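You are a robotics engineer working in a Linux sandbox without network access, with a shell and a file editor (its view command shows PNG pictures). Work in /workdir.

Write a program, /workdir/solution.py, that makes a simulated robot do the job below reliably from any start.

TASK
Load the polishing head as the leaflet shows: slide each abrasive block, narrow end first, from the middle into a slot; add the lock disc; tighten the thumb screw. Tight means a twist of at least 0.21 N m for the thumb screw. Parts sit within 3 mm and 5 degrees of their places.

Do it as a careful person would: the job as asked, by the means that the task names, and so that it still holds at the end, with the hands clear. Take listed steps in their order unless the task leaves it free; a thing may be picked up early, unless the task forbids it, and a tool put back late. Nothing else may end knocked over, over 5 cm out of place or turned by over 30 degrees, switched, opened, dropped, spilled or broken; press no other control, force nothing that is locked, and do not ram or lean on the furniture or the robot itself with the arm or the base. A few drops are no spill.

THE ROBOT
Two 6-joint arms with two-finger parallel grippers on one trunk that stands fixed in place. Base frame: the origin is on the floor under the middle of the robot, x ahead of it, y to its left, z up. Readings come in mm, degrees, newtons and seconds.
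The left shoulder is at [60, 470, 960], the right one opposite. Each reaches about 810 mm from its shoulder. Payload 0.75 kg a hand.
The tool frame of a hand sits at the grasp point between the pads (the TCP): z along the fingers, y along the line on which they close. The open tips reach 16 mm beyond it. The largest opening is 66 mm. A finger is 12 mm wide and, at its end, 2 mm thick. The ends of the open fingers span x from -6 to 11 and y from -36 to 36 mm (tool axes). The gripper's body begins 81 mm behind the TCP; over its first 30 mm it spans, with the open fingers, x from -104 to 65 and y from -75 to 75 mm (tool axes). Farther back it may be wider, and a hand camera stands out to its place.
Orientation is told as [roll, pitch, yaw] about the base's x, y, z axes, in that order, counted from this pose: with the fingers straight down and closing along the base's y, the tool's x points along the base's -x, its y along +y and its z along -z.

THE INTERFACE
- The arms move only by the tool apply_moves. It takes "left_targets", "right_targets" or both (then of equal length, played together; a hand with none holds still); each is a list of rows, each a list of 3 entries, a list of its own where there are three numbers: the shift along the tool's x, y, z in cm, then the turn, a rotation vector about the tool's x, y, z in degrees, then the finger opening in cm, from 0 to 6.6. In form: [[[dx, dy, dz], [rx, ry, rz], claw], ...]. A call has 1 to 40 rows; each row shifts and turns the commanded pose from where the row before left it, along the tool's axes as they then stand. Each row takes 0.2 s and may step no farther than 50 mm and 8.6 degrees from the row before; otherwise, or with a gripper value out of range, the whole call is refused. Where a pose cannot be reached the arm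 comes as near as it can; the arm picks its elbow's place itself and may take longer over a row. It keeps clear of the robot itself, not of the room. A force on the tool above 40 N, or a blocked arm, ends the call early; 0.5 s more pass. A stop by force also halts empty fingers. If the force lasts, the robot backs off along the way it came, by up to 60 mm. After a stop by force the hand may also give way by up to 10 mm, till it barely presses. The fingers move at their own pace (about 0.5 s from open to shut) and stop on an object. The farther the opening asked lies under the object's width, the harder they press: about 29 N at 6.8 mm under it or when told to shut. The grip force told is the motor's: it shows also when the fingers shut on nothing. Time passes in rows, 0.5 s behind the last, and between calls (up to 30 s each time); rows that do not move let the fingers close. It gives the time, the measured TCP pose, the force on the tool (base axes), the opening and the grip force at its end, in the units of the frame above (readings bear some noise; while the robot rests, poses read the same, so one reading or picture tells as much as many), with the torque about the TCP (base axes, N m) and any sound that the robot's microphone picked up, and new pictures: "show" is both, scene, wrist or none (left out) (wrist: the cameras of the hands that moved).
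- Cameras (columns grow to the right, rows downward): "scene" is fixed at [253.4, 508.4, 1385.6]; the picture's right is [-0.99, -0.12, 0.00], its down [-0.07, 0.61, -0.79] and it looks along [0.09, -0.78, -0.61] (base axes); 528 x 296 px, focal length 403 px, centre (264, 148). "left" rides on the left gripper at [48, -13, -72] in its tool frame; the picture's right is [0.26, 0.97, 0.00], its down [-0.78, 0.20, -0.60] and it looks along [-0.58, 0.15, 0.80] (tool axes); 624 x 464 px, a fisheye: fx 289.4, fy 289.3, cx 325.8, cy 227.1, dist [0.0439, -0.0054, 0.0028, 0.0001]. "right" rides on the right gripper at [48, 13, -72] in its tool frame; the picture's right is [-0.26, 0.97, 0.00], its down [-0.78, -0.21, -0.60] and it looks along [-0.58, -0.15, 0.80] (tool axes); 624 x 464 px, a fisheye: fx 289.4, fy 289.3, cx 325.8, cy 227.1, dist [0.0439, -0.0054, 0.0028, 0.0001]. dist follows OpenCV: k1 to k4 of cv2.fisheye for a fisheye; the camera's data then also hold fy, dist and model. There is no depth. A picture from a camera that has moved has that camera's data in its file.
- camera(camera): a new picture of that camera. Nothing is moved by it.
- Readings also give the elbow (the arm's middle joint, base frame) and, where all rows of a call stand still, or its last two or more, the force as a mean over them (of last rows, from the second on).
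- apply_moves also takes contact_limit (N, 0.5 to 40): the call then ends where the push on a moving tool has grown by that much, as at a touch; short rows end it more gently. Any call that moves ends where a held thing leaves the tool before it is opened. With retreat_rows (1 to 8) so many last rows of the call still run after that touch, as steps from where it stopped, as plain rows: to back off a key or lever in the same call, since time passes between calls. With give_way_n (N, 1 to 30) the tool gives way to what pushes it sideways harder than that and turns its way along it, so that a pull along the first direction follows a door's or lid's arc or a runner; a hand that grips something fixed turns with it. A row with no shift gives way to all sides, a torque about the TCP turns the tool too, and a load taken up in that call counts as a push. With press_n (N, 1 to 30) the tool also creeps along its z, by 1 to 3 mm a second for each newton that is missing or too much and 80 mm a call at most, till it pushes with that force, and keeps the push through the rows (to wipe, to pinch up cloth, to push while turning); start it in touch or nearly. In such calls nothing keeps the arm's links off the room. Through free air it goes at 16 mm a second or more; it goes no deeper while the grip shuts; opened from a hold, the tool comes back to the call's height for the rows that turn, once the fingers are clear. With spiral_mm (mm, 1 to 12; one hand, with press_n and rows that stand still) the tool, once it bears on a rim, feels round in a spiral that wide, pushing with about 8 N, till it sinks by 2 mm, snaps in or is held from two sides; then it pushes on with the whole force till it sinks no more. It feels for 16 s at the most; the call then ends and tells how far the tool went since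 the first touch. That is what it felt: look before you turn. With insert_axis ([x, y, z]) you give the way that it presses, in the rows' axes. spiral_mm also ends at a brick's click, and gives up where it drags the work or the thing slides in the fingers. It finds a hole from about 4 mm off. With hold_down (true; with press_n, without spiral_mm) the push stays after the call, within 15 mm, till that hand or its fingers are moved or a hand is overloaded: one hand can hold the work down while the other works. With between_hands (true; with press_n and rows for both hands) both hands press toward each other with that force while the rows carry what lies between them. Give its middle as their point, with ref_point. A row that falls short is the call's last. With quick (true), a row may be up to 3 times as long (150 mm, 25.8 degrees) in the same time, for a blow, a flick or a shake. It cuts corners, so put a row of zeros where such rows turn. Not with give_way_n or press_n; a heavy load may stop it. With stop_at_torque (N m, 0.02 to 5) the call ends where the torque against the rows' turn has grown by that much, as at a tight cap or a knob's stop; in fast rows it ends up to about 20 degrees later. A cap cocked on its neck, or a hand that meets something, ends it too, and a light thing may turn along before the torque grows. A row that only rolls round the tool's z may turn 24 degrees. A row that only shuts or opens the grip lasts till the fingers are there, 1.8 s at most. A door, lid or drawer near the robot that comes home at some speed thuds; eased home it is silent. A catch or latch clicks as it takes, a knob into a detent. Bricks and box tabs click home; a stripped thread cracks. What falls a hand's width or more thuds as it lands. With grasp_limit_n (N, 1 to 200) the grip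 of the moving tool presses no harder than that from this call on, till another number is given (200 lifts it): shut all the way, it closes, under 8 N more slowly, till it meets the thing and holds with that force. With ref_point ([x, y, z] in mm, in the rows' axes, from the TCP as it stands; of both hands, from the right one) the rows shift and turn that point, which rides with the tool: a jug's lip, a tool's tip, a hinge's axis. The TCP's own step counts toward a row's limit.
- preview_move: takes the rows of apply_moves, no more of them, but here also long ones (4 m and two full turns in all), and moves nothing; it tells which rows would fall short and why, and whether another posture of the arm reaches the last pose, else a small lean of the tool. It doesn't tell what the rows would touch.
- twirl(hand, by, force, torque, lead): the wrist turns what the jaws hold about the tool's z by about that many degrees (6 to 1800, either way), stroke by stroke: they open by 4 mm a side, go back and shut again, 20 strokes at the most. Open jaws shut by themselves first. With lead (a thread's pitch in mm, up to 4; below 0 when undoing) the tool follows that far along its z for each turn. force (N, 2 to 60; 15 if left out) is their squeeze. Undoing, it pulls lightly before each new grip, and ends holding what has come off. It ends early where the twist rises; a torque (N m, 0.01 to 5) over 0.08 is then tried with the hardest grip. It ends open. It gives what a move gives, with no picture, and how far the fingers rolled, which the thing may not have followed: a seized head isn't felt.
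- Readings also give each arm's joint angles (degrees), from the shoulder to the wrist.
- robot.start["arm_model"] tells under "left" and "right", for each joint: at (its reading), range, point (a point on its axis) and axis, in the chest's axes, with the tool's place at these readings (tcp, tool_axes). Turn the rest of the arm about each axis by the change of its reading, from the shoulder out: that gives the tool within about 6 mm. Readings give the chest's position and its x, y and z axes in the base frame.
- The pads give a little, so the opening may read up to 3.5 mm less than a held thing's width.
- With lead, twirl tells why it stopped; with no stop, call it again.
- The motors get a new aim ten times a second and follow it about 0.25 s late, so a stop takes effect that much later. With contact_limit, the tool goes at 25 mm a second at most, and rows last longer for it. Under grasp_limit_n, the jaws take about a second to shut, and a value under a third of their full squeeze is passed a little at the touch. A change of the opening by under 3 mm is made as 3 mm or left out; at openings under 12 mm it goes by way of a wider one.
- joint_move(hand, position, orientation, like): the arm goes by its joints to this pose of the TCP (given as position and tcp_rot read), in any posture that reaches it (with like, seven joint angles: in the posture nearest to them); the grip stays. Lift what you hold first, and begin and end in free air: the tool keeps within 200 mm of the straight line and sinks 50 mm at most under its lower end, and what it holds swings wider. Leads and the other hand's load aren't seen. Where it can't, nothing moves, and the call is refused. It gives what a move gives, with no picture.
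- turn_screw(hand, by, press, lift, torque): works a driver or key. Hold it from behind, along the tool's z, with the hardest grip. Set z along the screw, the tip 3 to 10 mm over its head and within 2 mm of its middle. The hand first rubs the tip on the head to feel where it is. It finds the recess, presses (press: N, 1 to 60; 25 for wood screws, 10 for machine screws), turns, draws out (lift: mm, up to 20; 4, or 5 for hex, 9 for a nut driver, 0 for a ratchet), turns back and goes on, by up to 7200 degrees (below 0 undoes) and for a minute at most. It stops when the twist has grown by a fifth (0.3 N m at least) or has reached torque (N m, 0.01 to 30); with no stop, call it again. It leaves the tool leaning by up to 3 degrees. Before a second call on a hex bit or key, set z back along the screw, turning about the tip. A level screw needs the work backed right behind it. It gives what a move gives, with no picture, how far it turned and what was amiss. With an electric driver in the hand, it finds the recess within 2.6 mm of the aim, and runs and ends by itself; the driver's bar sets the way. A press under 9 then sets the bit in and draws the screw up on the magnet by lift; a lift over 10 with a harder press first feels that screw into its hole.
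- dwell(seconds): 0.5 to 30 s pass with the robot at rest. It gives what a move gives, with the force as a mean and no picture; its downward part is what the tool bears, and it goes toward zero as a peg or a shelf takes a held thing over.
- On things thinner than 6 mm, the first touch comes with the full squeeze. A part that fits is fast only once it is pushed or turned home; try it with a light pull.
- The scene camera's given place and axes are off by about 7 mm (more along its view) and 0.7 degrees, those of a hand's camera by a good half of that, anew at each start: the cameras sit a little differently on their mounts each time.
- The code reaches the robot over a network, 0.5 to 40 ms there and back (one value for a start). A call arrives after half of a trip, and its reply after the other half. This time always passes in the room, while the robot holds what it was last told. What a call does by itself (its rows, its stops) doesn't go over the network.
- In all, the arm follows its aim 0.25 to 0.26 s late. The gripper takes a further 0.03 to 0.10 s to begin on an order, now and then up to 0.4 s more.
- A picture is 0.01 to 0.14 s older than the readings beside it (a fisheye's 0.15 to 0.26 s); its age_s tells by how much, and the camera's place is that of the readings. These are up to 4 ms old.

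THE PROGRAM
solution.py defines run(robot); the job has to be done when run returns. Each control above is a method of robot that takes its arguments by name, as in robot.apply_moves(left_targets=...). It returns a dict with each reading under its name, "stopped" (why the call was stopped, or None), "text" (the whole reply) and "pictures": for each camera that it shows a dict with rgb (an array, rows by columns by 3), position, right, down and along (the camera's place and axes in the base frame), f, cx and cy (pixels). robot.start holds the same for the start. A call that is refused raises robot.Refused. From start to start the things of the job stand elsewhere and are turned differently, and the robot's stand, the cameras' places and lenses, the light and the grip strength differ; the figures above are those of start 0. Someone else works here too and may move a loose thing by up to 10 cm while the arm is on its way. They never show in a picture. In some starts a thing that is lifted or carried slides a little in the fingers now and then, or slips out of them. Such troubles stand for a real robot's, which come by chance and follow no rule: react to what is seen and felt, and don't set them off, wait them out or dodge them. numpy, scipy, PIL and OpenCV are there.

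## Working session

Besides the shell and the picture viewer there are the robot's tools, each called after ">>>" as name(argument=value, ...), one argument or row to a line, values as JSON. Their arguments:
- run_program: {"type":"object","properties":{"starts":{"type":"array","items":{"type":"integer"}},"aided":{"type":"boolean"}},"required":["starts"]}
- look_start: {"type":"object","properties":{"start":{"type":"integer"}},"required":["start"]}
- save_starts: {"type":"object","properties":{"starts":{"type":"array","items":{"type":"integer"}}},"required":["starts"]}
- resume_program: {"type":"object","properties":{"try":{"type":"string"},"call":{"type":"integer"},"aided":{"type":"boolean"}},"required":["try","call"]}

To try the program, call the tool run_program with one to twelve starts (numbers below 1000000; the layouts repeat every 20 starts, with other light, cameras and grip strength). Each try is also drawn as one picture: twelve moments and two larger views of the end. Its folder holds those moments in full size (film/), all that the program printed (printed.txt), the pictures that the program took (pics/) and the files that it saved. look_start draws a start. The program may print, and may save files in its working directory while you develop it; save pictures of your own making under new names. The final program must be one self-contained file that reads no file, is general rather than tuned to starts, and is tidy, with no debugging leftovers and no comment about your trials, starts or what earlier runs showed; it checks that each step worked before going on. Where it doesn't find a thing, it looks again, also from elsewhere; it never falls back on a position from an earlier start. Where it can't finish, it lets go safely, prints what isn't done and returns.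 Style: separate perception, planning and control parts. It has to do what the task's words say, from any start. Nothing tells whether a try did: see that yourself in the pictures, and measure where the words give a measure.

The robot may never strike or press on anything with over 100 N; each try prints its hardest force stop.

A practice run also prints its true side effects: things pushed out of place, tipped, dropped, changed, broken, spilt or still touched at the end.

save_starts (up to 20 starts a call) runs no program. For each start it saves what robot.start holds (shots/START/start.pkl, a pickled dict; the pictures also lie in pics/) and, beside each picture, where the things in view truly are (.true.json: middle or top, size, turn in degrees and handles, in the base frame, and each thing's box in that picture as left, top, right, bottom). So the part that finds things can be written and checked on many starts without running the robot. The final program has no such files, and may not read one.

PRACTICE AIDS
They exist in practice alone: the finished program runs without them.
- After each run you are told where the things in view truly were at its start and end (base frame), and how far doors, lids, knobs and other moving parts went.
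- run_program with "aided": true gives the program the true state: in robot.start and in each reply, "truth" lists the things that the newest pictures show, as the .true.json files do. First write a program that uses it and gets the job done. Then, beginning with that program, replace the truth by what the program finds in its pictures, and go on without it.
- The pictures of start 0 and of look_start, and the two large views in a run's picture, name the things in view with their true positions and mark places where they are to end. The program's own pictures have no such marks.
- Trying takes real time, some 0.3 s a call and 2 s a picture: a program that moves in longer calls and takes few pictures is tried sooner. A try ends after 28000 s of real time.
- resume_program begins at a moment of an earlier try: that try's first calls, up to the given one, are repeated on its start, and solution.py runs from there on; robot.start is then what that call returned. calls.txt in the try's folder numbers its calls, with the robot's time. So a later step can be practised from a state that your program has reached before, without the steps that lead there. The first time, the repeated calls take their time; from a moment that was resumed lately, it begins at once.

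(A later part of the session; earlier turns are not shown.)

```bash
cd /workdir && wc -l src/*.py && cat src/a_geometry.py src/b_shapes.py src/c_kinematics.py
```

```text
   80 src/a_geometry.py
  173 src/b_shapes.py
   45 src/c_kinematics.py
  410 src/d_perception.py
  244 src/f_planning.py
  252 src/g_control.py
  490 src/h_job.py
 1694 total
"""Load the polishing head: six abrasive blocks, the lock disc, the thumb screw.

The right arm does the assembly. The left arm brings over what the right one cannot reach.
Both find everything with their hand cameras, by fitting models of the parts to edges.

Lengths are in mm and angles in degrees. A pose is a 4x4 matrix, in the base frame unless its
name says otherwise. A part's own frame has its origin under its middle and z up. The tool
frame used here has the axes of the TCP and its origin between the fingertips.
"""
from dataclasses import dataclass
from functools import lru_cache
from itertools import product

import cv2
import numpy as np
from scipy.optimize import least_squares
from scipy.spatial.transform import Rotation

# ======================================================================================
# Geometry
# ======================================================================================

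inv = np.linalg.inv
norm = np.linalg.norm
DOWN = np.diag([-1.0, 1.0, -1.0, 1.0])


def shift(x=0.0, y=0.0, z=0.0):
    pose = np.eye(4)
    pose[:3, 3] = x, y, z
    return pose


def turn(axis, angle):
    i, j = {"x": (1, 2), "y": (2, 0), "z": (0, 1)}[axis]
    pose = np.eye(4)
    pose[i, i] = pose[j, j] = np.cos(np.radians(angle))
    pose[j, i] = np.sin(np.radians(angle))
    pose[i, j] = -pose[j, i]
    return pose


def nudge(step):
    """Pose from a shift and a rotation vector."""
    pose = shift(*step[:3])
    pose[:3, :3] = Rotation.from_rotvec(np.array(step[3:], float), degrees=True).as_matrix()
    return pose


def step_between(a, b):
    """Shift and rotation vector that lead from pose a to pose b, in the axes of a."""
    pose = inv(a) @ b
    return np.r_[pose[:3, 3], Rotation.from_matrix(pose[:3, :3]).as_rotvec(degrees=True)]


def carry(pose, points):
    return np.asarray(points) @ pose[:3, :3].T + pose[:3, 3]


def unit(vectors):
    return vectors / (norm(vectors, axis=-1, keepdims=True) + 1e-12)


def wrap(angle, period=360.0):
    return (angle + period / 2) % period - period / 2


def yaw_of(pose):
    return np.degrees(np.arctan2(pose[1, 0], pose[0, 0]))


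def tilt_of(pose):
    return np.degrees(np.arccos(np.clip(pose[2, 2], -1, 1)))


def apart(a, b):
    """Distance between two poses as seen from above."""
    return norm(a[:2, 3] - b[:2, 3])


# ======================================================================================
# Models of the parts and the hand
# ======================================================================================

LIGHT, DARK, SLATE, STEEL, GREEN, WARM, SHADED = range(7)
COLOURS = np.array([[0.5, 0, 0], [0, 0, 0], [0.2, 0, 0], [1.5, 0, 0],  # how bright, green and warm
                    [0.4, 3, 0], [0.5, 0, 3], [-0.5, 0, 3]])


class Solid:
    """Convex body between two level polygons whose sides are parallel."""

    def __init__(self, outline, bottom, top, colour, top_outline=None, pose=np.eye(4)):
        low = np.array(outline, float)
        high = low if top_outline is None else np.array(top_outline, float)
        if cv2.contourArea(low.astype(np.float32), oriented=True) < 0:
            low, high = low[::-1], high[::-1]
        n = len(low)
        low, high = np.c_[low, np.full(n, bottom)], np.c_[high, np.full(n, top)]
        sides = unit(np.cross(np.roll(low, -1, 0) - low, high - low))
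        self.colour = colour
        self.corners = carry(pose, np.vstack([low, high]))
        self.normals = np.vstack([sides, [0, 0, -1], [0, 0, 1]]) @ pose[:3, :3].T
        self.offsets = (self.corners @ self.normals.T).max(0)
        self.edges = [edge for i in range(n) for edge in (
            (i, (i + 1) % n, i, n), (n + i, n + (i + 1) % n, i, n + 1), (i, n + i, i, (i - 1) % n))]


class Shape:
    """Union of solids, with points sampled along their edges."""

    def __init__(self, solids, spacing=2.0):
        self.solids = solids
        self.normals = np.vstack([s.normals for s in solids])
        self.offsets = np.concatenate([s.offsets for s in solids])
        self.starts = np.cumsum([0] + [len(s.normals) for s in solids[:-1]])
        self.colours = np.array([s.colour for s in solids])
        rows = []
        for solid in solids:
            for a, b, one, other in solid.edges:
                start, span = solid.corners[a], solid.corners[b] - solid.corners[a]
                count = round(norm(span) / spacing)
                rows += [(start + span * (i + 0.5) / count, unit(span), solid.normals[one],
                          solid.normals[other]) for i in range(count)]
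        self.points, self.tangents, self.one_face, self.other_face = np.array(rows).swapaxes(0, 1)

    def cast(self, origin, rays):
        """Distance to, and colour of, the first solid along each ray."""
        slope = (self.normals @ rays.T).astype(np.float32) + 1e-9
        reach = (self.offsets - self.normals @ origin).astype(np.float32)[:, None] / slope
        enter = np.maximum.reduceat(np.where(slope < 0, reach, -np.inf), self.starts)
        leave = np.minimum.reduceat(np.where(slope < 0, np.inf, reach), self.starts)
        depth = np.where((0 < enter) & (enter < leave), enter, np.inf)
        return depth.min(0), self.colours[depth.argmin(0)]

    def distance(self, points):
        """Lower bound of each point's distance to the shape; negative inside."""
        return np.maximum.reduceat(self.normals @ points.T - self.offsets[:, None], self.starts).min(0)


def circle(radius, corners):
    angles = np.linspace(0, 2 * np.pi, corners, endpoint=False)
    return radius * np.c_[np.cos(angles), np.sin(angles)]


def rectangle(x0, x1, y0, y1):
    return np.array([[x0, y0], [x1, y0], [x1, y1], [x0, y1]])


def octagon(x, y, corner):
    quarter = np.array([[x, y - corner], [x - corner, y]])
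    return np.vstack([quarter, quarter[::-1] * [-1, 1], -quarter, quarter[::-1] * [1, -1]])


PLATE_HEIGHT = 44.0
PLATE_RADIUS = 100.0
RAIL_HEIGHT = 8.5
SEAT_RADIUS = 66.8
HUB_HEIGHT = 19.0
HOLDER_HEIGHT = 28.0
KNOB_HEIGHT = 17.0
SHANK_LENGTH = 24.4
FULL_OPENING = 66.0


def in_slot(angle, radius, height=0.0):
    return turn("z", angle) @ shift(radius, 0, height)


def block_solids(pose=np.eye(4)):
    """A block's narrow end points along x."""
    body = octagon(21, 11, 1)
    foot = [[-22, -17.8], [20, -15], [22, -13.6], [22, 13.6], [20, 15], [-22, 17.8]]
    return [Solid(body, 11.4, 39, GREEN, pose=pose), Solid(body, 39, 40, GREEN, octagon(20, 10, 0.414), pose),
            Solid(rectangle(-21.5, 21.5, -10.7, 10.7), 5.6, 11.4, DARK, pose=pose), Solid(foot, 0, 5.6, DARK, pose=pose)]


@lru_cache
def head_shape(filled=()):
    """The head with blocks in the slots at these angles. Its frame lies on its plate, with x along a slot."""
    solids = [Solid(circle(PLATE_RADIUS, 48), -10, 0, LIGHT), Solid(circle(4.45, 12), -1, 0.05, DARK)]
    wall = np.array([[46.5, 18.8], [89.5, 16.0], [89.5, 22.8], [46.5, 24.7]])
    lip = np.array([[46.5, 16.25], [55.5, 12.0], [89.5, 12.0], [89.5, 22.8], [46.5, 24.7]])
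    for angle in range(0, 360, 60):
        slot = turn("z", angle)
        solids.append(Solid(rectangle(89.5, 93.5, -15, 15), 0, RAIL_HEIGHT, DARK, pose=slot))
        for side in (1, -1):
            solids.append(Solid(wall * [1, side], 0, 5.8, DARK, pose=slot))
            solids.append(Solid(lip * [1, side], 5.8, RAIL_HEIGHT, DARK, pose=slot))
    for angle in filled:
        solids += block_solids(in_slot(angle, SEAT_RADIUS))
    return Shape(solids, 4.0)


def finger_shape(opening):
    """Envelope of both fingers in the tool frame."""
    solids = []
    for side in ([1, 1], [1, -1]):
        def section(x0, x1, y0, y1):
            return rectangle(x0, x1, opening / 2 + y0, opening / 2 + y1) * side
        solids.append(Solid(section(-23, 15.5, 4, 24), -48, 0.5, DARK,
                            top_outline=section(-5.5, 5.5, 0, 3)))
        solids.append(Solid(section(-40, 27, -4, 34), -84, -46, DARK,
                            top_outline=section(-23, 24, 1, 26)))
    return Shape(solids, 8.0)


def finger_edges(opening):
    """Points and tangents of the finger edges that a hand camera sees against the background."""
    points, tangents = [], []
    for side in (1, -1):
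        y = side * opening / 2
        far, near = (-4.88, y, 0), (4.88, y + side * 2.35, 0)
        for start, run, stations, sense in ((far, (-0.359, side * 0.0995, -1), range(2, 60, 2), 1),
                                            (far, (1, 0, 0), range(1, 10), -1),
                                            (near, (0.203, side * 0.428, -1), range(2, 48, 2), -1)):
            points += [start + np.multiply(run, s) for s in stations]
            tangents += [np.multiply(run, side * sense)] * len(stations)
    return np.array(points), unit(np.array(tangents))


HEAD = head_shape()
BLOCK = Shape(block_solids(), 1.5)
DISC = Shape([Solid(circle(42.5, 64), 3.2, 7.1, SHADED), Solid(circle(42.5, 64), 7.1, 7.2, WARM),
              Solid(circle(16, 32), 7.2, HUB_HEIGHT - 0.1, SHADED),
              Solid(circle(16, 32), HUB_HEIGHT - 0.1, HUB_HEIGHT, WARM),
              Solid(circle(4.3, 12), HUB_HEIGHT - 0.1, HUB_HEIGHT + 0.02, DARK)])
HOLDER = Shape([Solid(rectangle(-25, 25, -25, 25), 0, HOLDER_HEIGHT - 0.1, SHADED),
                Solid(rectangle(-25, 25, -25, 25), HOLDER_HEIGHT - 0.1, HOLDER_HEIGHT, WARM)])
SCREW = Shape([Solid(circle(15.7, 32), 1.5, KNOB_HEIGHT - 1.5, DARK), Solid(circle(15, 32), 0, KNOB_HEIGHT - 0.1, DARK),
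               Solid(circle(15, 32), KNOB_HEIGHT - 0.1, KNOB_HEIGHT, SLATE),
               Solid(circle(4, 20), 0.8 - SHANK_LENGTH, 0, STEEL),
               Solid(circle(3.2, 20), -SHANK_LENGTH, 0.8 - SHANK_LENGTH, STEEL, circle(4, 20))], 1.2)


@dataclass(frozen=True, eq=False)
class Kind:
    """A kind of loose part. The first solid of its shape is the coloured one."""
    name: str
    shape: Shape
    tone: tuple      # greenness and warmth, and how far they may be off
    period: float    # turn after which its coloured solid looks the same; 0 if it is round
    radius: float
    count: int = 1


BLOCKS = Kind("abrasive block", BLOCK, (0.5, -0.05, 0.3), 180, 28, 6)
DISCS = Kind("lock disc", DISC, (0.34, 0.6, 0.25), 0, 43)
HOLDERS = Kind("screw holder", HOLDER, (0.0, 0.5, 0.22), 90, 35)
SCREWS = Kind("thumb screw", SCREW, (0.0, 0.0, 0.15), 0, 30)
KINDS = (BLOCKS, DISCS, HOLDERS, SCREWS)


# ======================================================================================
# Arm kinematics
# ======================================================================================

TCP_IN_TOOL = shift(-3.4, 0, -16.6)


class Chain:
    """Kinematics of one arm, for its six joints from the shoulder out."""

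    AXES = "zyyzyz"
    LINKS = [shift(), shift(60, 0, 300), shift(z=300), shift(), shift(), shift(z=199.7) @ inv(TCP_IN_TOOL)]
    LOW = np.array([-170, -100, 27, -170, 12, -169])
    HIGH = np.array([170, 67.5, 170, 170, 121, 169])

    def __init__(self, hand):
        self.shoulder = np.array([60.0, 470.0 if hand == "left" else -470.0, 960.0])

    def frames(self, joints):
        frames = [shift(*self.shoulder)]
        for axis, angle, link in zip(self.AXES, joints, self.LINKS):
            frames.append(frames[-1] @ turn(axis, angle) @ link)
        return frames

    def forward(self, joints):
        return self.frames(joints)[-1]

    def jacobian(self, joints):
        """Motion of the tool about the base's origin for a degree of each joint."""
        frames = np.array(self.frames(joints)[:-1])
        axes = np.array([frame[:3, "xyz".index(axis)] for frame, axis in zip(frames, self.AXES)])
        return np.c_[np.radians(np.cross(frames[:, :3, 3], axes)), axes].T

    def inverse(self, tool):
        """Joint angles with the elbow up; the arm is stretched where the pose is too far."""
        x, y, z = (tool @ inv(self.LINKS[-1]))[:3, 3] - self.shoulder
        upper, fore, kink = np.hypot(60, 300), 300.0, np.arctan2(60, 300)
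        bend = np.arccos(np.clip((x * x + y * y + z * z - upper ** 2 - fore ** 2) / (2 * upper * fore), -1, 1))
        rise = np.arctan2(np.hypot(x, y), z) - np.arctan2(fore * np.sin(bend), upper + fore * np.cos(bend))
        arm = np.degrees([np.arctan2(y, x), rise - kink, bend + kink])
        w = (turn("z", arm[0]) @ turn("y", arm[1] + arm[2])).T @ tool
        wrist = np.arctan2(w[1, 2], w[0, 2]), np.arccos(np.clip(w[2, 2], -1, 1)), np.arctan2(w[2, 1], -w[2, 0])
        return np.r_[arm, np.degrees(wrist)]
```

```bash
cd /workdir && cat src/d_perception.py
```

```text
# ======================================================================================
# Perception
# ======================================================================================

class Lens:
    """Fisheye projection of a hand camera, and its colour balance."""

    def __init__(self, picture):
        self.focal = np.array([picture["f"], picture["fy"]])
        self.centre = np.array([picture["cx"], picture["cy"]])
        self.terms = np.r_[np.array(picture["dist"])[::-1], 1]
        self.size = np.array(picture["rgb"].shape[1::-1])
        pixels = picture["rgb"].reshape(-1, 3).astype(np.float32)
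        brightness = pixels.mean(1)
        pixels = pixels[brightness > 0.45 * np.percentile(brightness, 90)]
        self.white = np.median(pixels / pixels.mean(1, keepdims=True), 0) * np.median(pixels)

    def project(self, points):
        radius = norm(points[..., :2], axis=-1) + 1e-9
        angle = np.arctan2(radius, points[..., 2])
        scale = angle * np.polyval(self.terms, angle ** 2) / radius
        return points[..., :2] * scale[..., None] * self.focal + self.centre

    def rays(self, pixels):
        flat = (pixels - self.centre) / self.focal
        angle = radius = norm(flat, axis=-1, keepdims=True)
        for _ in range(5):
            angle = radius / np.polyval(self.terms, angle ** 2)
        return np.concatenate([unit(flat) * np.sin(angle), np.cos(angle)], -1)

    def covers(self, pixels):
        inside = ((pixels > 4) & (pixels < self.size - 5)).all(-1)
        return inside & (norm(pixels - self.centre, axis=-1) < 295)

    def channels(self, rgb):
        """Brightness, greenness and warmth, with grey of the usual brightness at (1, 0, 0)."""
        mix = np.array([[1 / 3, 1 / 3, 1 / 3], [-1, 2, -1], [1, 0, -1]]) / self.white
        return cv2.GaussianBlur((rgb @ mix.T).astype(np.float32), (0, 0), 0.7)


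def sample(image, pixels):
    return cv2.remap(image, pixels.astype(np.float32), None, cv2.INTER_LINEAR)


def seek_edges(channels, pixels, normals, contrasts, span):
    """Offset and strength of the best step in colour along each normal, within span pixels."""
    offsets = np.arange(-span - 1, span + 1.1, 0.5)
    line = pixels[:, None] + offsets[:, None] * normals[:, None]
    along = (normals[:, ::-1] * [-1, 1])[:, None]
    profile = (sum(sample(channels, line + k * along) for k in (-1, 0, 1)) * contrasts[:, None]).sum(-1) / 3
    slope, offsets = profile[:, 2:] - profile[:, :-2], offsets[1:-1]
    best = (slope * np.exp(-0.5 * (offsets / span) ** 2)).argmax(1).clip(1, len(offsets) - 2)
    before, peak, after = (slope[np.arange(len(best)), best + k] for k in (-1, 0, 1))
    fraction = np.clip(0.5 * (before - after) / np.minimum(before - 2 * peak + after, -1e-9), -1, 1)
    strength = np.where(peak >= np.maximum(before, after), np.clip(peak / 0.06, 0, 1), 0)
    return offsets[best] + 0.5 * fraction, strength


def edge_normals(project, points, tangents):
    pixels = project(points)
    return pixels, unit(project(points + 0.1 * tangents) - pixels)[:, ::-1] * [-1, 1]


def find_mount(lens, hand, pictures, opening):
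    """Pose of a hand's camera in its tool frame, from the outline of the fingers."""
    side = 1 if hand == "right" else -1
    axes = [[-0.2545 * side, -0.7758, -0.5774], [0.9671, -0.2045 * side, -0.1516 * side], [0, -0.597, 0.8023]]
    mount = TCP_IN_TOOL @ shift(48.4, 12.8 * side, -72.4)
    mount[:3, :3] = Rotation.from_matrix(axes).as_matrix()
    channels = np.mean([lens.channels(picture["rgb"]) for picture in pictures], 0)
    points, tangents = finger_edges(opening)
    points, tangents = carry(inv(mount), points), tangents @ mount[:3, :3]
    _, normals = edge_normals(lens.project, points, tangents)
    smooth = cv2.GaussianBlur(np.log(channels[..., 0] + 0.08), (0, 0), 2)
    gradient = np.dstack(np.gradient(smooth)[::-1])
    places = np.mgrid[-9:9:27j, -9:9:27j, -20:20:21j].reshape(3, -1).T
    slopes = (sample(gradient, lens.project(points[::2] - places[:, None])) * normals[::2]).sum(-1)
    place = places[np.clip(slopes, -0.05, 0.1).mean(1).argmax()]
    for span in (5, 3, 2):
        pixels = lens.project(points - place)
        offsets, strength = seek_edges(channels, pixels, normals, np.eye(3)[:1], span)
        place = least_squares(lambda p: strength * (((lens.project(points - p) - pixels) * normals).sum(1) - offsets),
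                              place, loss="cauchy", f_scale=span / 4).x
    return mount @ shift(*place)


@dataclass
class Fit:
    pose: np.ndarray
    score: float
    count: int


class View:
    """One picture of a hand camera. Bodies are pairs of a shape and its pose."""

    def __init__(self, lens, picture, tool, mount, opening):
        self.lens, self.tool, self.camera = lens, tool, tool @ mount
        self.channels = lens.channels(picture["rgb"])
        self.fingers = (finger_shape(opening), tool)

    def project(self, points):
        return self.lens.project(carry(inv(self.camera), points))

    def rays(self, pixels):
        return self.lens.rays(pixels) @ self.camera[:3, :3].T

    def cast(self, bodies, pixels):
        """Distance and colour that the bodies should show at these pixels."""
        rays = self.rays(pixels)
        depth, colour = np.full(len(rays), np.inf), np.full(len(rays), LIGHT)
        for shape, pose in [self.fingers, *bodies]:
            distance, found = shape.cast(carry(inv(pose), self.camera[:3, 3]), rays @ pose[:3, :3])
            colour = np.where(distance < depth, found, colour)
            depth = np.minimum(distance, depth)
        return depth, colour

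    def usable(self, pixels):
        """Whether pixels lie in the picture and clear of the gripper's body."""
        return self.lens.covers(pixels) & (self.rays(pixels) @ self.tool[:3, 2] > 0.25)

    def open_area(self, bodies, level):
        """Mask of the picture: 1 where neither the hand nor a body hides what stands on a level."""
        width, height = self.lens.size
        pixels = np.mgrid[2:width:4, 2:height:4].T.astype(float)
        depth = self.cast(bodies, pixels.reshape(-1, 2))[0].reshape(pixels.shape[:2])
        hit = self.camera[2, 3] + np.minimum(depth, 1e4) * self.rays(pixels)[..., 2]
        mask = self.usable(pixels) & (hit < level + RAIL_HEIGHT + 3)
        return cv2.resize(cv2.erode(mask.astype(np.float32), None), (width, height))

    def outline(self, shape, pose, others):
        """Edge points of a shape that should show, and the step in colour across each."""
        sight = carry(inv(pose), self.camera[:3, 3]) - shape.points
        facing = ((sight * shape.one_face).sum(1) > 0) | ((sight * shape.other_face).sum(1) > 0)
        pixels, normals = edge_normals(lambda p: self.project(carry(pose, p)), shape.points, shape.tangents)
        index = np.flatnonzero(facing & self.usable(pixels))
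        bodies = [(shape, pose), *others]
        index = index[self.cast(bodies, pixels[index])[0] > norm(sight[index], axis=1) - 0.4]
        across = pixels[index] + np.array([-2, -0.2, 0.2, 2])[:, None, None] * normals[index]
        far_back, back, front, far_front = self.cast(bodies, across.reshape(-1, 2))[1].reshape(4, -1)
        clean = (back == far_back) & (front == far_front) & (back != front)
        return index[clean], unit(COLOURS[front] - COLOURS[back])[clean]

    def fit(self, shape, guess, spread, others=(), spans=(10, 6, 4, 2.5, 2), frame=np.eye(4)):
        """Fit a shape to the edges. Spread is how far the guess may be off in the axes of frame."""
        firmness = np.kron(np.eye(2), (inv(frame) @ guess)[:3, :3]) / np.array(spread)[:, None]
        pose, prior = guess, firmness.T @ firmness
        for stage, span in enumerate(spans):
            if stage % 2 == 0:
                index, contrasts = self.outline(shape, pose, others)
                points = shape.points[index]
                if len(index) < 8:
                    return Fit(guess, 0.0, 0)

            def pixels_at(trial):
                return self.project(carry(trial, points))

            pixels, normals = edge_normals(lambda p: self.project(carry(pose, p)), points, shape.tangents[index])
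            offsets, strength = seek_edges(self.channels, pixels, normals, contrasts, span)
            slopes = np.array([((pixels_at(pose @ nudge(0.01 * axis)) - pixels) * normals).sum(1) / 0.01
                               for axis in np.eye(6)]).T
            misses = offsets
            for _ in range(4):
                weights = strength ** 2 / (1 + (1.7 * misses / span) ** 2) ** 2 / max(1.0, span / 3) ** 2
                step = np.linalg.solve(slopes.T * weights @ slopes + prior,
                                       slopes.T * weights @ misses - prior @ step_between(guess, pose))
                pose = pose @ nudge(step)
                misses = offsets - ((pixels_at(pose) - pixels) * normals).sum(1)
        return Fit(pose, float(np.mean(strength * np.exp(-2 * (misses / span) ** 2))), len(index))

    def from_above(self, image, centre, radius, cell):
        """An image laid on the level plane through centre, with x across and y down the rows."""
        ticks = np.arange(-round(radius / cell), round(radius / cell) + 1) * cell
        points = np.dstack([*np.meshgrid(ticks, ticks), np.zeros((len(ticks), len(ticks)))]) + centre
        return sample(image, self.project(points)), points

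    def on_level(self, pixel, level):
        """Where a pixel's ray meets a level plane, or None if it runs too flat."""
        ray = self.rays(np.asarray(pixel, float))
        return self.camera[:3, 3] + ray * (level - self.camera[2, 3]) / ray[2] if ray[2] < -0.3 else None


HEAD_SPREAD = (20, 20, 20, 6, 6, 6)


def find_head(view, levels, others=(), shape=HEAD, near=0.0):
    """Search these levels for the star of dark rails, turned by about near; the best fit, or None."""
    cell, reach = 3.0, 330
    mask = view.open_area(others, min(levels))
    shade = np.log(view.channels[..., 0].clip(0) + 0.1)
    ticks = np.arange(-33, 34) * cell
    grid = np.dstack([*np.meshgrid(ticks, ticks), np.full((len(ticks), len(ticks)), RAIL_HEIGHT - 1)])
    ring = (norm(grid[..., :2], axis=-1) > 30) & (norm(grid[..., :2], axis=-1) < 96)
    stars = {}
    for yaw in range(0, 60, 5):
        rails = HEAD.distance(carry(turn("z", -yaw), grid.reshape(-1, 3))).reshape(ring.shape) < 0
        stars[yaw] = (ring * (rails[ring].mean() - rails)).astype(np.float32)
    guesses = []
    for level in levels:
        centre = view.on_level(view.lens.centre + [0, -60], level + RAIL_HEIGHT)
        if centre is None:
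            continue
        plan, points = view.from_above(np.dstack([shade * mask, mask]), centre, reach, cell)
        wide = cv2.GaussianBlur(plan, (0, 0), 4)
        detail = np.clip(plan[..., 0] - plan[..., 1] * wide[..., 0] / (wide[..., 1] + 1e-3), -0.15, 0.15)
        for yaw, star in stars.items():
            _, score, _, (column, row) = cv2.minMaxLoc(cv2.filter2D(detail, -1, star))
            guesses.append((score, shift(*points[row, column, :2], level) @ turn("z", near + wrap(yaw - near, 60))))
    guesses.sort(key=lambda guess: -guess[0])
    fits = [view.fit(shape, pose, HEAD_SPREAD, others, (12, 10, 8, 6, 4, 2.5, 2)) for _, pose in guesses[:3]]
    return max((fit for fit in fits if fit.score > 0.5 and fit.count > 120), key=lambda fit: fit.score, default=None)


def tone_mask(view, kind):
    tones = view.channels[..., 1:] / (view.channels[..., :1] + 0.1)
    return norm(tones - kind.tone[:2], axis=-1) < kind.tone[2]


def silhouette(view, solid, pose, centre, cell):
    """Template of a solid as seen on the level plane through centre: positive inside, negative around."""
    eye = view.camera[:3, 3]
    sight = carry(pose, solid.corners) - eye
    outline = (eye + sight * (centre[2] - eye[2]) / sight[:, 2:] - centre)[:, :2] / cell
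    half = int(np.abs(outline).max()) + 5
    inside = np.zeros((2 * half + 1, 2 * half + 1), np.float32)
    cv2.fillConvexPoly(inside, cv2.convexHull(np.round(16 * (outline + half)).astype(np.int32)), 1, shift=4)
    ring = cv2.dilate(inside, None, iterations=3) - inside
    return 0.7 * inside / inside.sum() - 0.3 * ring / ring.sum()


def find_parts(view, kind, level, others):
    """All parts of a kind that are seen standing on a level."""
    cell, solid = 2.0, kind.shape.solids[0]
    evidence = (2 * tone_mask(view, kind).astype(np.float32) - 1) * view.open_area(others, level)
    _, _, stats, centroids = cv2.connectedComponentsWithStats((evidence > 0.5).astype(np.uint8))
    yaws, parts = np.arange(0, max(kind.period, 1), 10), []
    for area, centroid in zip(stats[1:, cv2.CC_STAT_AREA], centroids[1:]):
        centre = view.on_level(centroid, level + solid.corners[:, 2].mean())
        if area < 120 or centre is None or norm(centre - view.camera[:3, 3]) > 450:
            continue
        plan, points = view.from_above(evidence, centre, 130, cell)
        scores = np.array([cv2.filter2D(plan, -1, silhouette(
            view, solid, shift(*centre[:2], level) @ turn("z", yaw), centre, cell)) for yaw in yaws])
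        scores[:, norm(points - centre, axis=-1) > 60] = 0
        while scores.max() > 0.38:
            which, row, column = np.unravel_index(scores.argmax(), scores.shape)
            scores[:, norm(points - points[row, column], axis=-1) < 25] = 0
            part = fit_part(view, kind, shift(*points[row, column, :2], level) @ turn("z", yaws[which]), others)
            if part and all(apart(part.pose, other.pose) > 25 for other in parts):
                parts.append(part)
    return parts


@dataclass(eq=False)
class Part:
    kind: Kind
    pose: np.ndarray
    lead: float = 0.0    # for a block: how much better it has fitted this way round than the other

    def update(self, seen):
        """Take over a new sighting. Of the poses that look alike, keep the one nearest to the old."""
        yaw = yaw_of(inv(seen.pose) @ self.pose)
        rest = wrap(yaw, self.kind.period or 1e-6)
        if self.kind is BLOCKS:
            lead = seen.lead
            if apart(self.pose, seen.pose) < 12 and abs(rest) < 12:
                lead += self.lead if abs(yaw) < 90 else -self.lead
            self.pose, self.lead = seen.pose @ turn("z", 0 if lead >= 0 else 180), abs(lead)
        else:
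            self.pose = seen.pose @ turn("z", yaw - rest)


def fit_part(view, kind, guess, others):
    """The part that stands near a guessed pose, or None."""
    spread = (8, 8, 1.5, 0.4, 0.4, 15 if kind.period else 0.01)
    fits = sorted((view.fit(kind.shape, guess @ turn("z", yaw), spread, others, (8, 6, 4, 3, 2))
                   for yaw in ((0, 180) if kind is BLOCKS else (0,))), key=lambda fit: -fit.score)
    if fits[0].score < 0.42 or fits[0].count < 70:
        return None
    return Part(kind, fits[0].pose, fits[0].score - fits[-1].score)


def is_gone(view, part, others):
    """Whether a part that was not found has its place in plain view, with none of its colour there."""
    corners = carry(part.pose, part.kind.shape.solids[0].corners)
    points = 0.7 * corners + 0.3 * corners.mean(0)
    pixels = view.project(points)
    distances = norm(points - view.camera[:3, 3], axis=1)
    seen = view.usable(pixels) & (view.cast(others, pixels)[0] > distances)
    if part.kind is SCREWS:
        return seen.mean() > 0.7 and distances.max() < 200
    columns, rows = pixels[seen].astype(int).T
    return seen.mean() > 0.7 and distances.max() < 400 and tone_mask(view, part.kind)[rows, columns].mean() < 0.25


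def find_held(view, shape, held, others):
    """Fit of a part between the fingers, where it may have slid or swung since it was at held."""
    best = None
    for swing, slide in ((0, 0), (0, 6), (12, 2), (-12, 2), (25, 4), (-25, 4), (0, 12)):
        guess = view.tool @ shift(z=slide - 8) @ turn("y", swing) @ shift(z=8) @ held
        fit = view.fit(shape, guess, (4, 0.5, 4, 0.7, 5, 0.7), others, frame=view.tool)
        if best is None or fit.score > best.score + 0.05:
            best = fit
        if best.score > 0.6:
            break
    return best


def calibrate(chains, mounts, sightings):
    """Joint offsets and camera mounts by hand, and the head's level pose.

    A sighting is a hand, its joint readings, and the head's pose as its camera saw it.
    """
    def unpack(x):
        parts = dict(zip(chains, x[4:].reshape(-1, 9)))
        return ({hand: part[:6] for hand, part in parts.items()},
                {hand: nudge(np.r_[0, 0, 0, part[6:]]) @ mounts[hand] for hand, part in parts.items()},
                shift(*x[:3]) @ turn("z", x[3]))

    def misses(x):
        offsets, cameras, head = unpack(x)
        steps = np.array([step_between(head, chains[hand].forward(joints + offsets[hand]) @ cameras[hand] @ seen)
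                          for hand, joints, seen in sightings])
        steps[:, 5] = wrap(steps[:, 5], 60)
        return np.r_[(steps / [0.8, 0.8, 0.8, 0.2, 0.2, 0.15]).ravel(),
                     (x[4:].reshape(-1, 9) / np.r_[np.full(6, 2.0), np.full(3, 0.25)]).ravel()]

    hand, joints, seen = sightings[0]
    first = chains[hand].forward(joints) @ mounts[hand] @ seen
    start = np.r_[first[:3, 3], yaw_of(first), np.zeros(9 * len(chains))]
    return unpack(least_squares(misses, start, loss="soft_l1", f_scale=2).x)


class Scene:
    """What is known of the table: the head, what is mounted on it, and the loose parts."""

    def __init__(self, head):
        self.head = head
        self.table = head[2, 3] - PLATE_HEIGHT
        self.filled = ()     # angles of the slots with a block
        self.mounted = {}    # poses of the disc and the screw in the head's frame, by kind
        self.parts = []
        self.places = [head[:2, 3]]

    def of_kind(self, kind):
        return [part for part in self.parts if part.kind is kind]

    def loose(self, kind):
        """How many parts of a kind are not on the head yet."""
        return kind.count - (len(self.filled) if kind is BLOCKS else kind in self.mounted)

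    def is_on_plate(self, part):
        return apart(part.pose, self.head) < PLATE_RADIUS

    def on_head(self, without=None):
        return [(head_shape(self.filled), self.head),
                *((kind.shape, self.head @ pose) for kind, pose in self.mounted.items() if kind is not without)]

    def bodies(self, without=None):
        return self.on_head() + [(part.kind.shape, part.pose) for part in self.parts if part is not without]

    def see_head(self, view, held=()):
        """Fit the head anew, so that it is placed right for the arm's present posture."""
        shape, others = head_shape(self.filled), self.bodies()[1:] + list(held)
        fit = view.fit(shape, self.head, (4, 4, 3, 0.7, 0.7, 1), others, (10, 6, 4, 3, 3))
        if fit.score < 0.4 or fit.count < 40:
            fit = find_head(view, [self.table + PLATE_HEIGHT], held, shape, yaw_of(self.head))
            if fit is None:
                return False
        self.head = fit.pose
        return True

    def see_mounted(self, view, kind, held=()):
        """Fit the mounted disc or screw anew."""
        fit = view.fit(kind.shape, self.head @ self.mounted[kind], (2, 2, 3, 0.5, 0.5, 0.01),
                       self.on_head(kind) + list(held), (8, 6, 4, 3, 3))
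        if fit.score > 0.4:
            self.mounted[kind] = inv(self.head) @ fit.pose
        return fit.score > 0.4

    def search(self, view, kind, held):
        """The loose parts of a kind that a view shows."""
        fixed = [*self.on_head(), *held]
        if kind is SCREWS:
            found = (fit_part(view, kind, holder.pose @ shift(z=HOLDER_HEIGHT), [(HOLDER, holder.pose), *fixed])
                     for holder in self.of_kind(HOLDERS))
            return [part for part in found if part]
        found = find_parts(view, kind, self.table, fixed)
        if kind is not HOLDERS:
            found += filter(self.is_on_plate, find_parts(view, kind, self.head[2, 3], fixed))
        return found

    def see_parts(self, view, held=()):
        """Add the loose parts that a view shows, and forget those that have left their places."""
        for kind in KINDS:
            missed = self.of_kind(kind)
            for part in self.search(view, kind, held) if self.loose(kind) else []:
                known = [old for old in missed if apart(old.pose, part.pose) < 32]
                if known:
                    missed.remove(known[0])
                    known[0].update(part)
                else:
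                    self.parts.append(part)
                if not self.is_on_plate(part):
                    self.places.append(part.pose[:2, 3])
            for part in missed:
                if is_gone(view, part, self.bodies(part) + list(held)):
                    self.parts.remove(part)
```

```bash
cd /workdir && cat src/f_planning.py
```

```text
# ======================================================================================
# Planning
# ======================================================================================

HOVER = 45.0        # height of the look before a grasp
SLIDE_START = 19.0  # where a block is set down, from the middle of the head toward its slot
RUN_UP = 9.0        # how far behind a block the finger comes down that is to push it


@dataclass(frozen=True, eq=False)
class Grasp:
    pose: np.ndarray    # the tool in the part's frame
    width: float
    cost: float

    @property
    def opening(self):
        return min(self.width + 16, FULL_OPENING)


def grasps(height, depth, faces, leans):
    """Grasps about a point at a height, which the tips pass by depth. Faces are (spin, width, cost).

    With a negative lean, the camera is under the hand and sees the part from the side.
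    """
    return [Grasp(shift(z=height) @ turn("z", spin) @ turn("y", lean) @ DOWN @ shift(z=depth), width, cost)
            for spin, width, cost in faces for lean in leans]


LEANS = range(-40, 41, 8)
GRASPS = {BLOCKS: grasps(25, 10, [(0, 22, 0), (180, 22, 0), (90, 42, 25), (270, 42, 25)], LEANS),
          DISCS: grasps(14, 4, [(spin, 32, 0) for spin in range(0, 360, 30)], range(-32, 9, 8)),
          HOLDERS: grasps(20, 7, [(spin, 50, 0) for spin in range(0, 360, 90)], LEANS),
          SCREWS: grasps(10, 5, [(spin, 31, 0) for spin in range(0, 360, 20)], range(-48, -19, 4))}

# The open hand astride a block, with one fingertip low on its wide end.
PUSHES = [Grasp(shift(-21, 0, 13) @ turn("x", side) @ turn("y", -back) @ shift(x=FULL_OPENING / 2) @ turn("z", spin) @ DOWN,
                FULL_OPENING, 20 * (back < 0))
          for spin in (90, 270) for side in range(-32, 33, 8) for back in range(-4, 40, 7)]


@lru_cache
def hand_points(opening):
    """Points on the fingers, the gripper's body and its camera, and the room that each needs."""
    fingers = finger_shape(opening)
    fingers = np.vstack([fingers.points, *(solid.corners for solid in fingers.solids)])
    body = carry(TCP_IN_TOOL, np.mgrid[-104:65:9j, -75:75:9j, -111:-81:2j].reshape(3, -1).T)
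    camera = carry(TCP_IN_TOOL, [[48, -13, -72], [48, 13, -72]])
    room = np.r_[np.full(len(fingers), 1.0), np.full(len(body), 12.0), 24, 24]
    return np.vstack([fingers, body, camera]), room


def eased(rows):
    """Shares of a way that start and end gently, for a way of so many rows at full pace."""
    count = int(np.ceil(1.4 * rows)) + 1
    return 0.5 - 0.5 * np.cos(np.pi * np.arange(1, count + 1) / count)


def any_way_round(pose, step=20):
    return [pose @ turn("z", yaw) for yaw in range(0, 360, step)]


def bearing_of(arm, point):
    return np.degrees(np.arctan2(*(point - arm.chain.shoulder)[1::-1]))


def slot_angles(head):
    """The slots in the leaflet's order: right, left, then the other pairs of opposites."""
    first = 60 * round((-90 - yaw_of(head)) / 60)
    return [(first + angle) % 360 for angle in (0, 180, 60, 240, 120, 300)]


def stands_before(block, angle):
    """Whether a block, by its pose in the head's frame, can be pushed into the slot at an angle."""
    x, y, z, *rotation = step_between(in_slot(angle, 0), block)
    return 8 < x < SEAT_RADIUS + 3 and abs(y) < 4 and abs(z) < 3 and norm(rotation) < 10


def viewpoint(arm, target, distance, side=0.0, lean=0.0, spin=0.0):
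    """A pose within reach from which the arm's camera has a target in open view, or None."""
    bearing = bearing_of(arm, target)
    for more in range(0, 45, 4):
        tool = (shift(*target) @ turn("z", bearing + side * (1 - more / 60)) @ turn("y", -lean - more) @ DOWN
                @ turn("z", spin) @ shift(0.27 * distance - 20, 0, -distance - more))
        if arm.slack(tool) > 0:
            return tool
    return None


def rest_pose(arm):
    x, y, z = arm.chain.shoulder
    return shift(x + 220, 0.85 * y, z + 20) @ DOWN


@dataclass
class Plan:
    """An arm takes a part; with a spot, it only sets it down there for the right arm."""
    arm: object
    part: Part
    grasp: Grasp
    spot: np.ndarray = None


class Planner:
    def __init__(self, scene):
        self.scene = scene
        self.failed = []    # grasps that have not worked out since the last part was taken

    def clearance(self, tool, opening, without=None, load=None):
        """Room left around the hand, and around the shape that it holds."""
        points, room = hand_points(round(opening))
        if load is not None:
            corners = carry(load.pose, load.part.kind.shape.points[::4])
            points, room = np.vstack([points, corners]), np.r_[room, np.zeros(len(corners))]
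        points = carry(tool, points)
        gaps = points[:, 2] - self.scene.table
        for shape, pose in self.scene.bodies(without):
            near = points[:, 2] < pose[2, 3] + 75
            if apart(pose, tool) < 280 and near.any():
                gaps[near] = np.minimum(gaps[near], shape.distance(carry(inv(pose), points[near])))
        return (gaps - room).min()

    def cost(self, arm, grasp, pose, part, spare=0.0):
        """How awkward a grasp is with the part at a pose; infinite if it cannot be done."""
        tool = pose @ grasp.pose
        slack = min(arm.slack(tool), arm.slack(shift(z=HOVER) @ tool)) if tilt_of(tool @ DOWN) < 56 else -np.inf
        if slack < spare:
            return np.inf
        room = min(self.clearance(shift(z=rise) @ tool, grasp.opening, part) for rise in (0, 25))
        if room < 0:
            return np.inf
        points = carry(tool, hand_points(round(grasp.opening))[0])
        behind_head = points[:, 0] - self.scene.head[0, 3] - 0.35 * (points[:, 2] - self.scene.table)
        overhang = max(0.0, behind_head.max() - PLATE_RADIUS - 30)
        return 0.5 * tilt_of(tool @ DOWN) + 5 * max(0.0, 4 - room) + 0.4 * max(0.0, 12 - slack) + overhang

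    def suited(self, arm, choices, goals, part, combine=min):
        """The grasps that can hold a part at any of the goals (with max: at all), and their costs, best first."""
        costs = [(grasp.cost + combine(self.cost(arm, grasp, goal, part, 0.5) for goal in goals), grasp)
                 for grasp in choices]
        return sorted((pair for pair in costs if pair[0] < np.inf), key=lambda pair: pair[0])

    def handiest(self, arm, goals):
        """The goal at which the arm can best hold its load as it lies in the fingers, or None."""
        grasp = Grasp(inv(arm.load.pose), arm.load.width, 0)
        cost, index = min(((self.cost(arm, grasp, goal, None, -1), index) for index, goal in enumerate(goals)),
                          default=(np.inf, 0))
        return goals[index] if cost < np.inf else None

    def best(self, arm, suited, pose, part):
        """The cheapest of the suited grasps for taking a part at a pose."""
        best = (np.inf, None)
        for cost, grasp in suited:
            if cost < best[0]:
                cost += self.cost(arm, grasp, pose, part, 0.5) + 15 * self.failed.count(grasp)
                best = min(best, (cost, grasp), key=lambda pair: pair[0])
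        return best

    def free_spots(self, part, arms):
        """Free places on the table between those where parts have stood, the handiest first."""
        places = np.array(self.scene.places, np.float32)
        table = cv2.convexHull(places)
        (x0, y0), (x1, y1) = places.min(0), places.max(0)
        taken = [(self.scene.head, PLATE_RADIUS + 10)]
        taken += [(other.pose, other.kind.radius) for other in self.scene.parts if other is not part]
        spots = []
        for x, y in np.mgrid[x0:x1:12, y0:y1:12].reshape(2, -1).T:
            spot = shift(x, y, self.scene.table)
            room = min(apart(spot, pose) - radius for pose, radius in taken) - part.kind.radius
            if room > 6 and cv2.pointPolygonTest(table, (x, y), True) > 0.6 * part.kind.radius - 25:
                reach = max(norm(arm.chain.shoulder[:2] - (x, y)) for arm in arms)
                spots.append((max(reach, 560) - 1.5 * min(room, 35), spot))
        return [spot for _, spot in sorted(spots, key=lambda pair: pair[0])]

    def relay(self, giver, taker, part, suited):
        """Cost and plan for setting a part down where the taker has a suited grasp on it."""
        picks = self.suited(giver, GRASPS[part.kind], [part.pose], part)[:12]
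        best = (np.inf, None)
        spots = self.free_spots(part, (giver, taker))[:60:3] if picks else []
        for tried, spot in enumerate(spots):
            if best[1] and tried > 1:
                break
            for yaw in range(0, 360, 30):
                pose = spot @ turn("z", yaw_of(part.pose) + yaw)
                cost, grasp = self.best(giver, picks, pose, part)
                if cost < best[0]:
                    cost += self.best(taker, suited[:24], pose, part)[0] + 0.03 * abs(wrap(yaw))
                    best = min(best, (cost, Plan(giver, part, grasp, pose)), key=lambda pair: pair[0])
        return best

    def fetch(self, arms, takers, parts, goals):
        """The next move toward one of the takers holding one of the parts, fit for one of the goals; or None."""
        options, plans = [], []
        for taker, part in product(takers, parts):
            suited = self.suited(taker, GRASPS[part.kind], goals, part)
            cost, grasp = self.best(taker, suited, part.pose, part)
            if suited:
                options.append((taker, part, suited))
                plans.append((cost, Plan(taker, part, grasp)))
        for taker, part, suited in sorted(options, key=lambda option: option[1].pose[1, 3]):
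            if min(cost for cost, _ in plans) > suited[0][0] + 30 and part.kind is not SCREWS:
                for giver in arms:
                    cost, plan = self.relay(giver, taker, part, suited)
                    plans.append((suited[0][0] + 20 + 0.2 * (cost - suited[0][0]), plan))
        cost, plan = min(plans, key=lambda pair: pair[0], default=(np.inf, None))
        return plan if cost < np.inf else None

    def bring_holder(self, giver, taker, holder, goals):
        """Plan for moving the holder to where the taker can draw the screw and hold it at one of the goals."""
        suited = [(cost, Grasp(shift(z=HOLDER_HEIGHT) @ grasp.pose, grasp.width, grasp.cost))
                  for cost, grasp in self.suited(taker, GRASPS[SCREWS], goals, None)]
        return self.relay(giver, taker, holder, suited[:72])[1]

    def stroke(self, arm, knob):
        """The most upright grasp on the knob, and how far either way the arm can turn it about its bearing."""
        for lean, half in ((0, 150), (8, 55), (16, 55), (24, 55), (32, 45), (40, 35)):
            grasp = Grasp(shift(z=9) @ turn("y", -lean) @ DOWN @ shift(-TCP_IN_TOOL[0, 3], 0, 5), 30, 0)
            if all(self.cost(arm, grasp, knob @ turn("z", yaw), None, 2) < np.inf
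                   for yaw in np.linspace(-half, half, 7)):
                return grasp, half
        return None, 0

    def route(self, arm, goal):
        """Joint paths to a goal: up, across as low as is safe, and down."""
        start, chain = arm.tool, arm.chain
        for floor in self.scene.table + np.arange(30, 260, 15):
            a, b = (shift(z=max(0.0, floor - pose[2, 3])) @ pose for pose in (start, goal))
            first, last = chain.inverse(a), chain.inverse(b)
            across = []
            for share in eased(max(np.abs(last - first).max() / 7, norm(b[:3, 3] - a[:3, 3]) / 35)):
                tool = chain.forward(first + share * (last - first))
                across.append(shift(z=a[2, 3] + share * (b[2, 3] - a[2, 3]) - tool[2, 3]) @ tool)
            if all(self.clearance(tool, max(arm.opening, arm.width), load=arm.load) > 20 for tool in [a, *across]):
                break
        return [[chain.inverse(tool) for tool in leg] for leg in (straight(start, a), across, straight(b, goal)) if leg]


def straight(start, goal, pace=25.0):
    """Poses along a straight way; pace is the longest step."""
    whole = step_between(start, goal)
    rows = max(norm(whole[:3]) / pace, norm(whole[3:]) / 6)
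    return [start @ nudge(share * whole) for share in eased(rows)] if rows > 1e-3 else []
```

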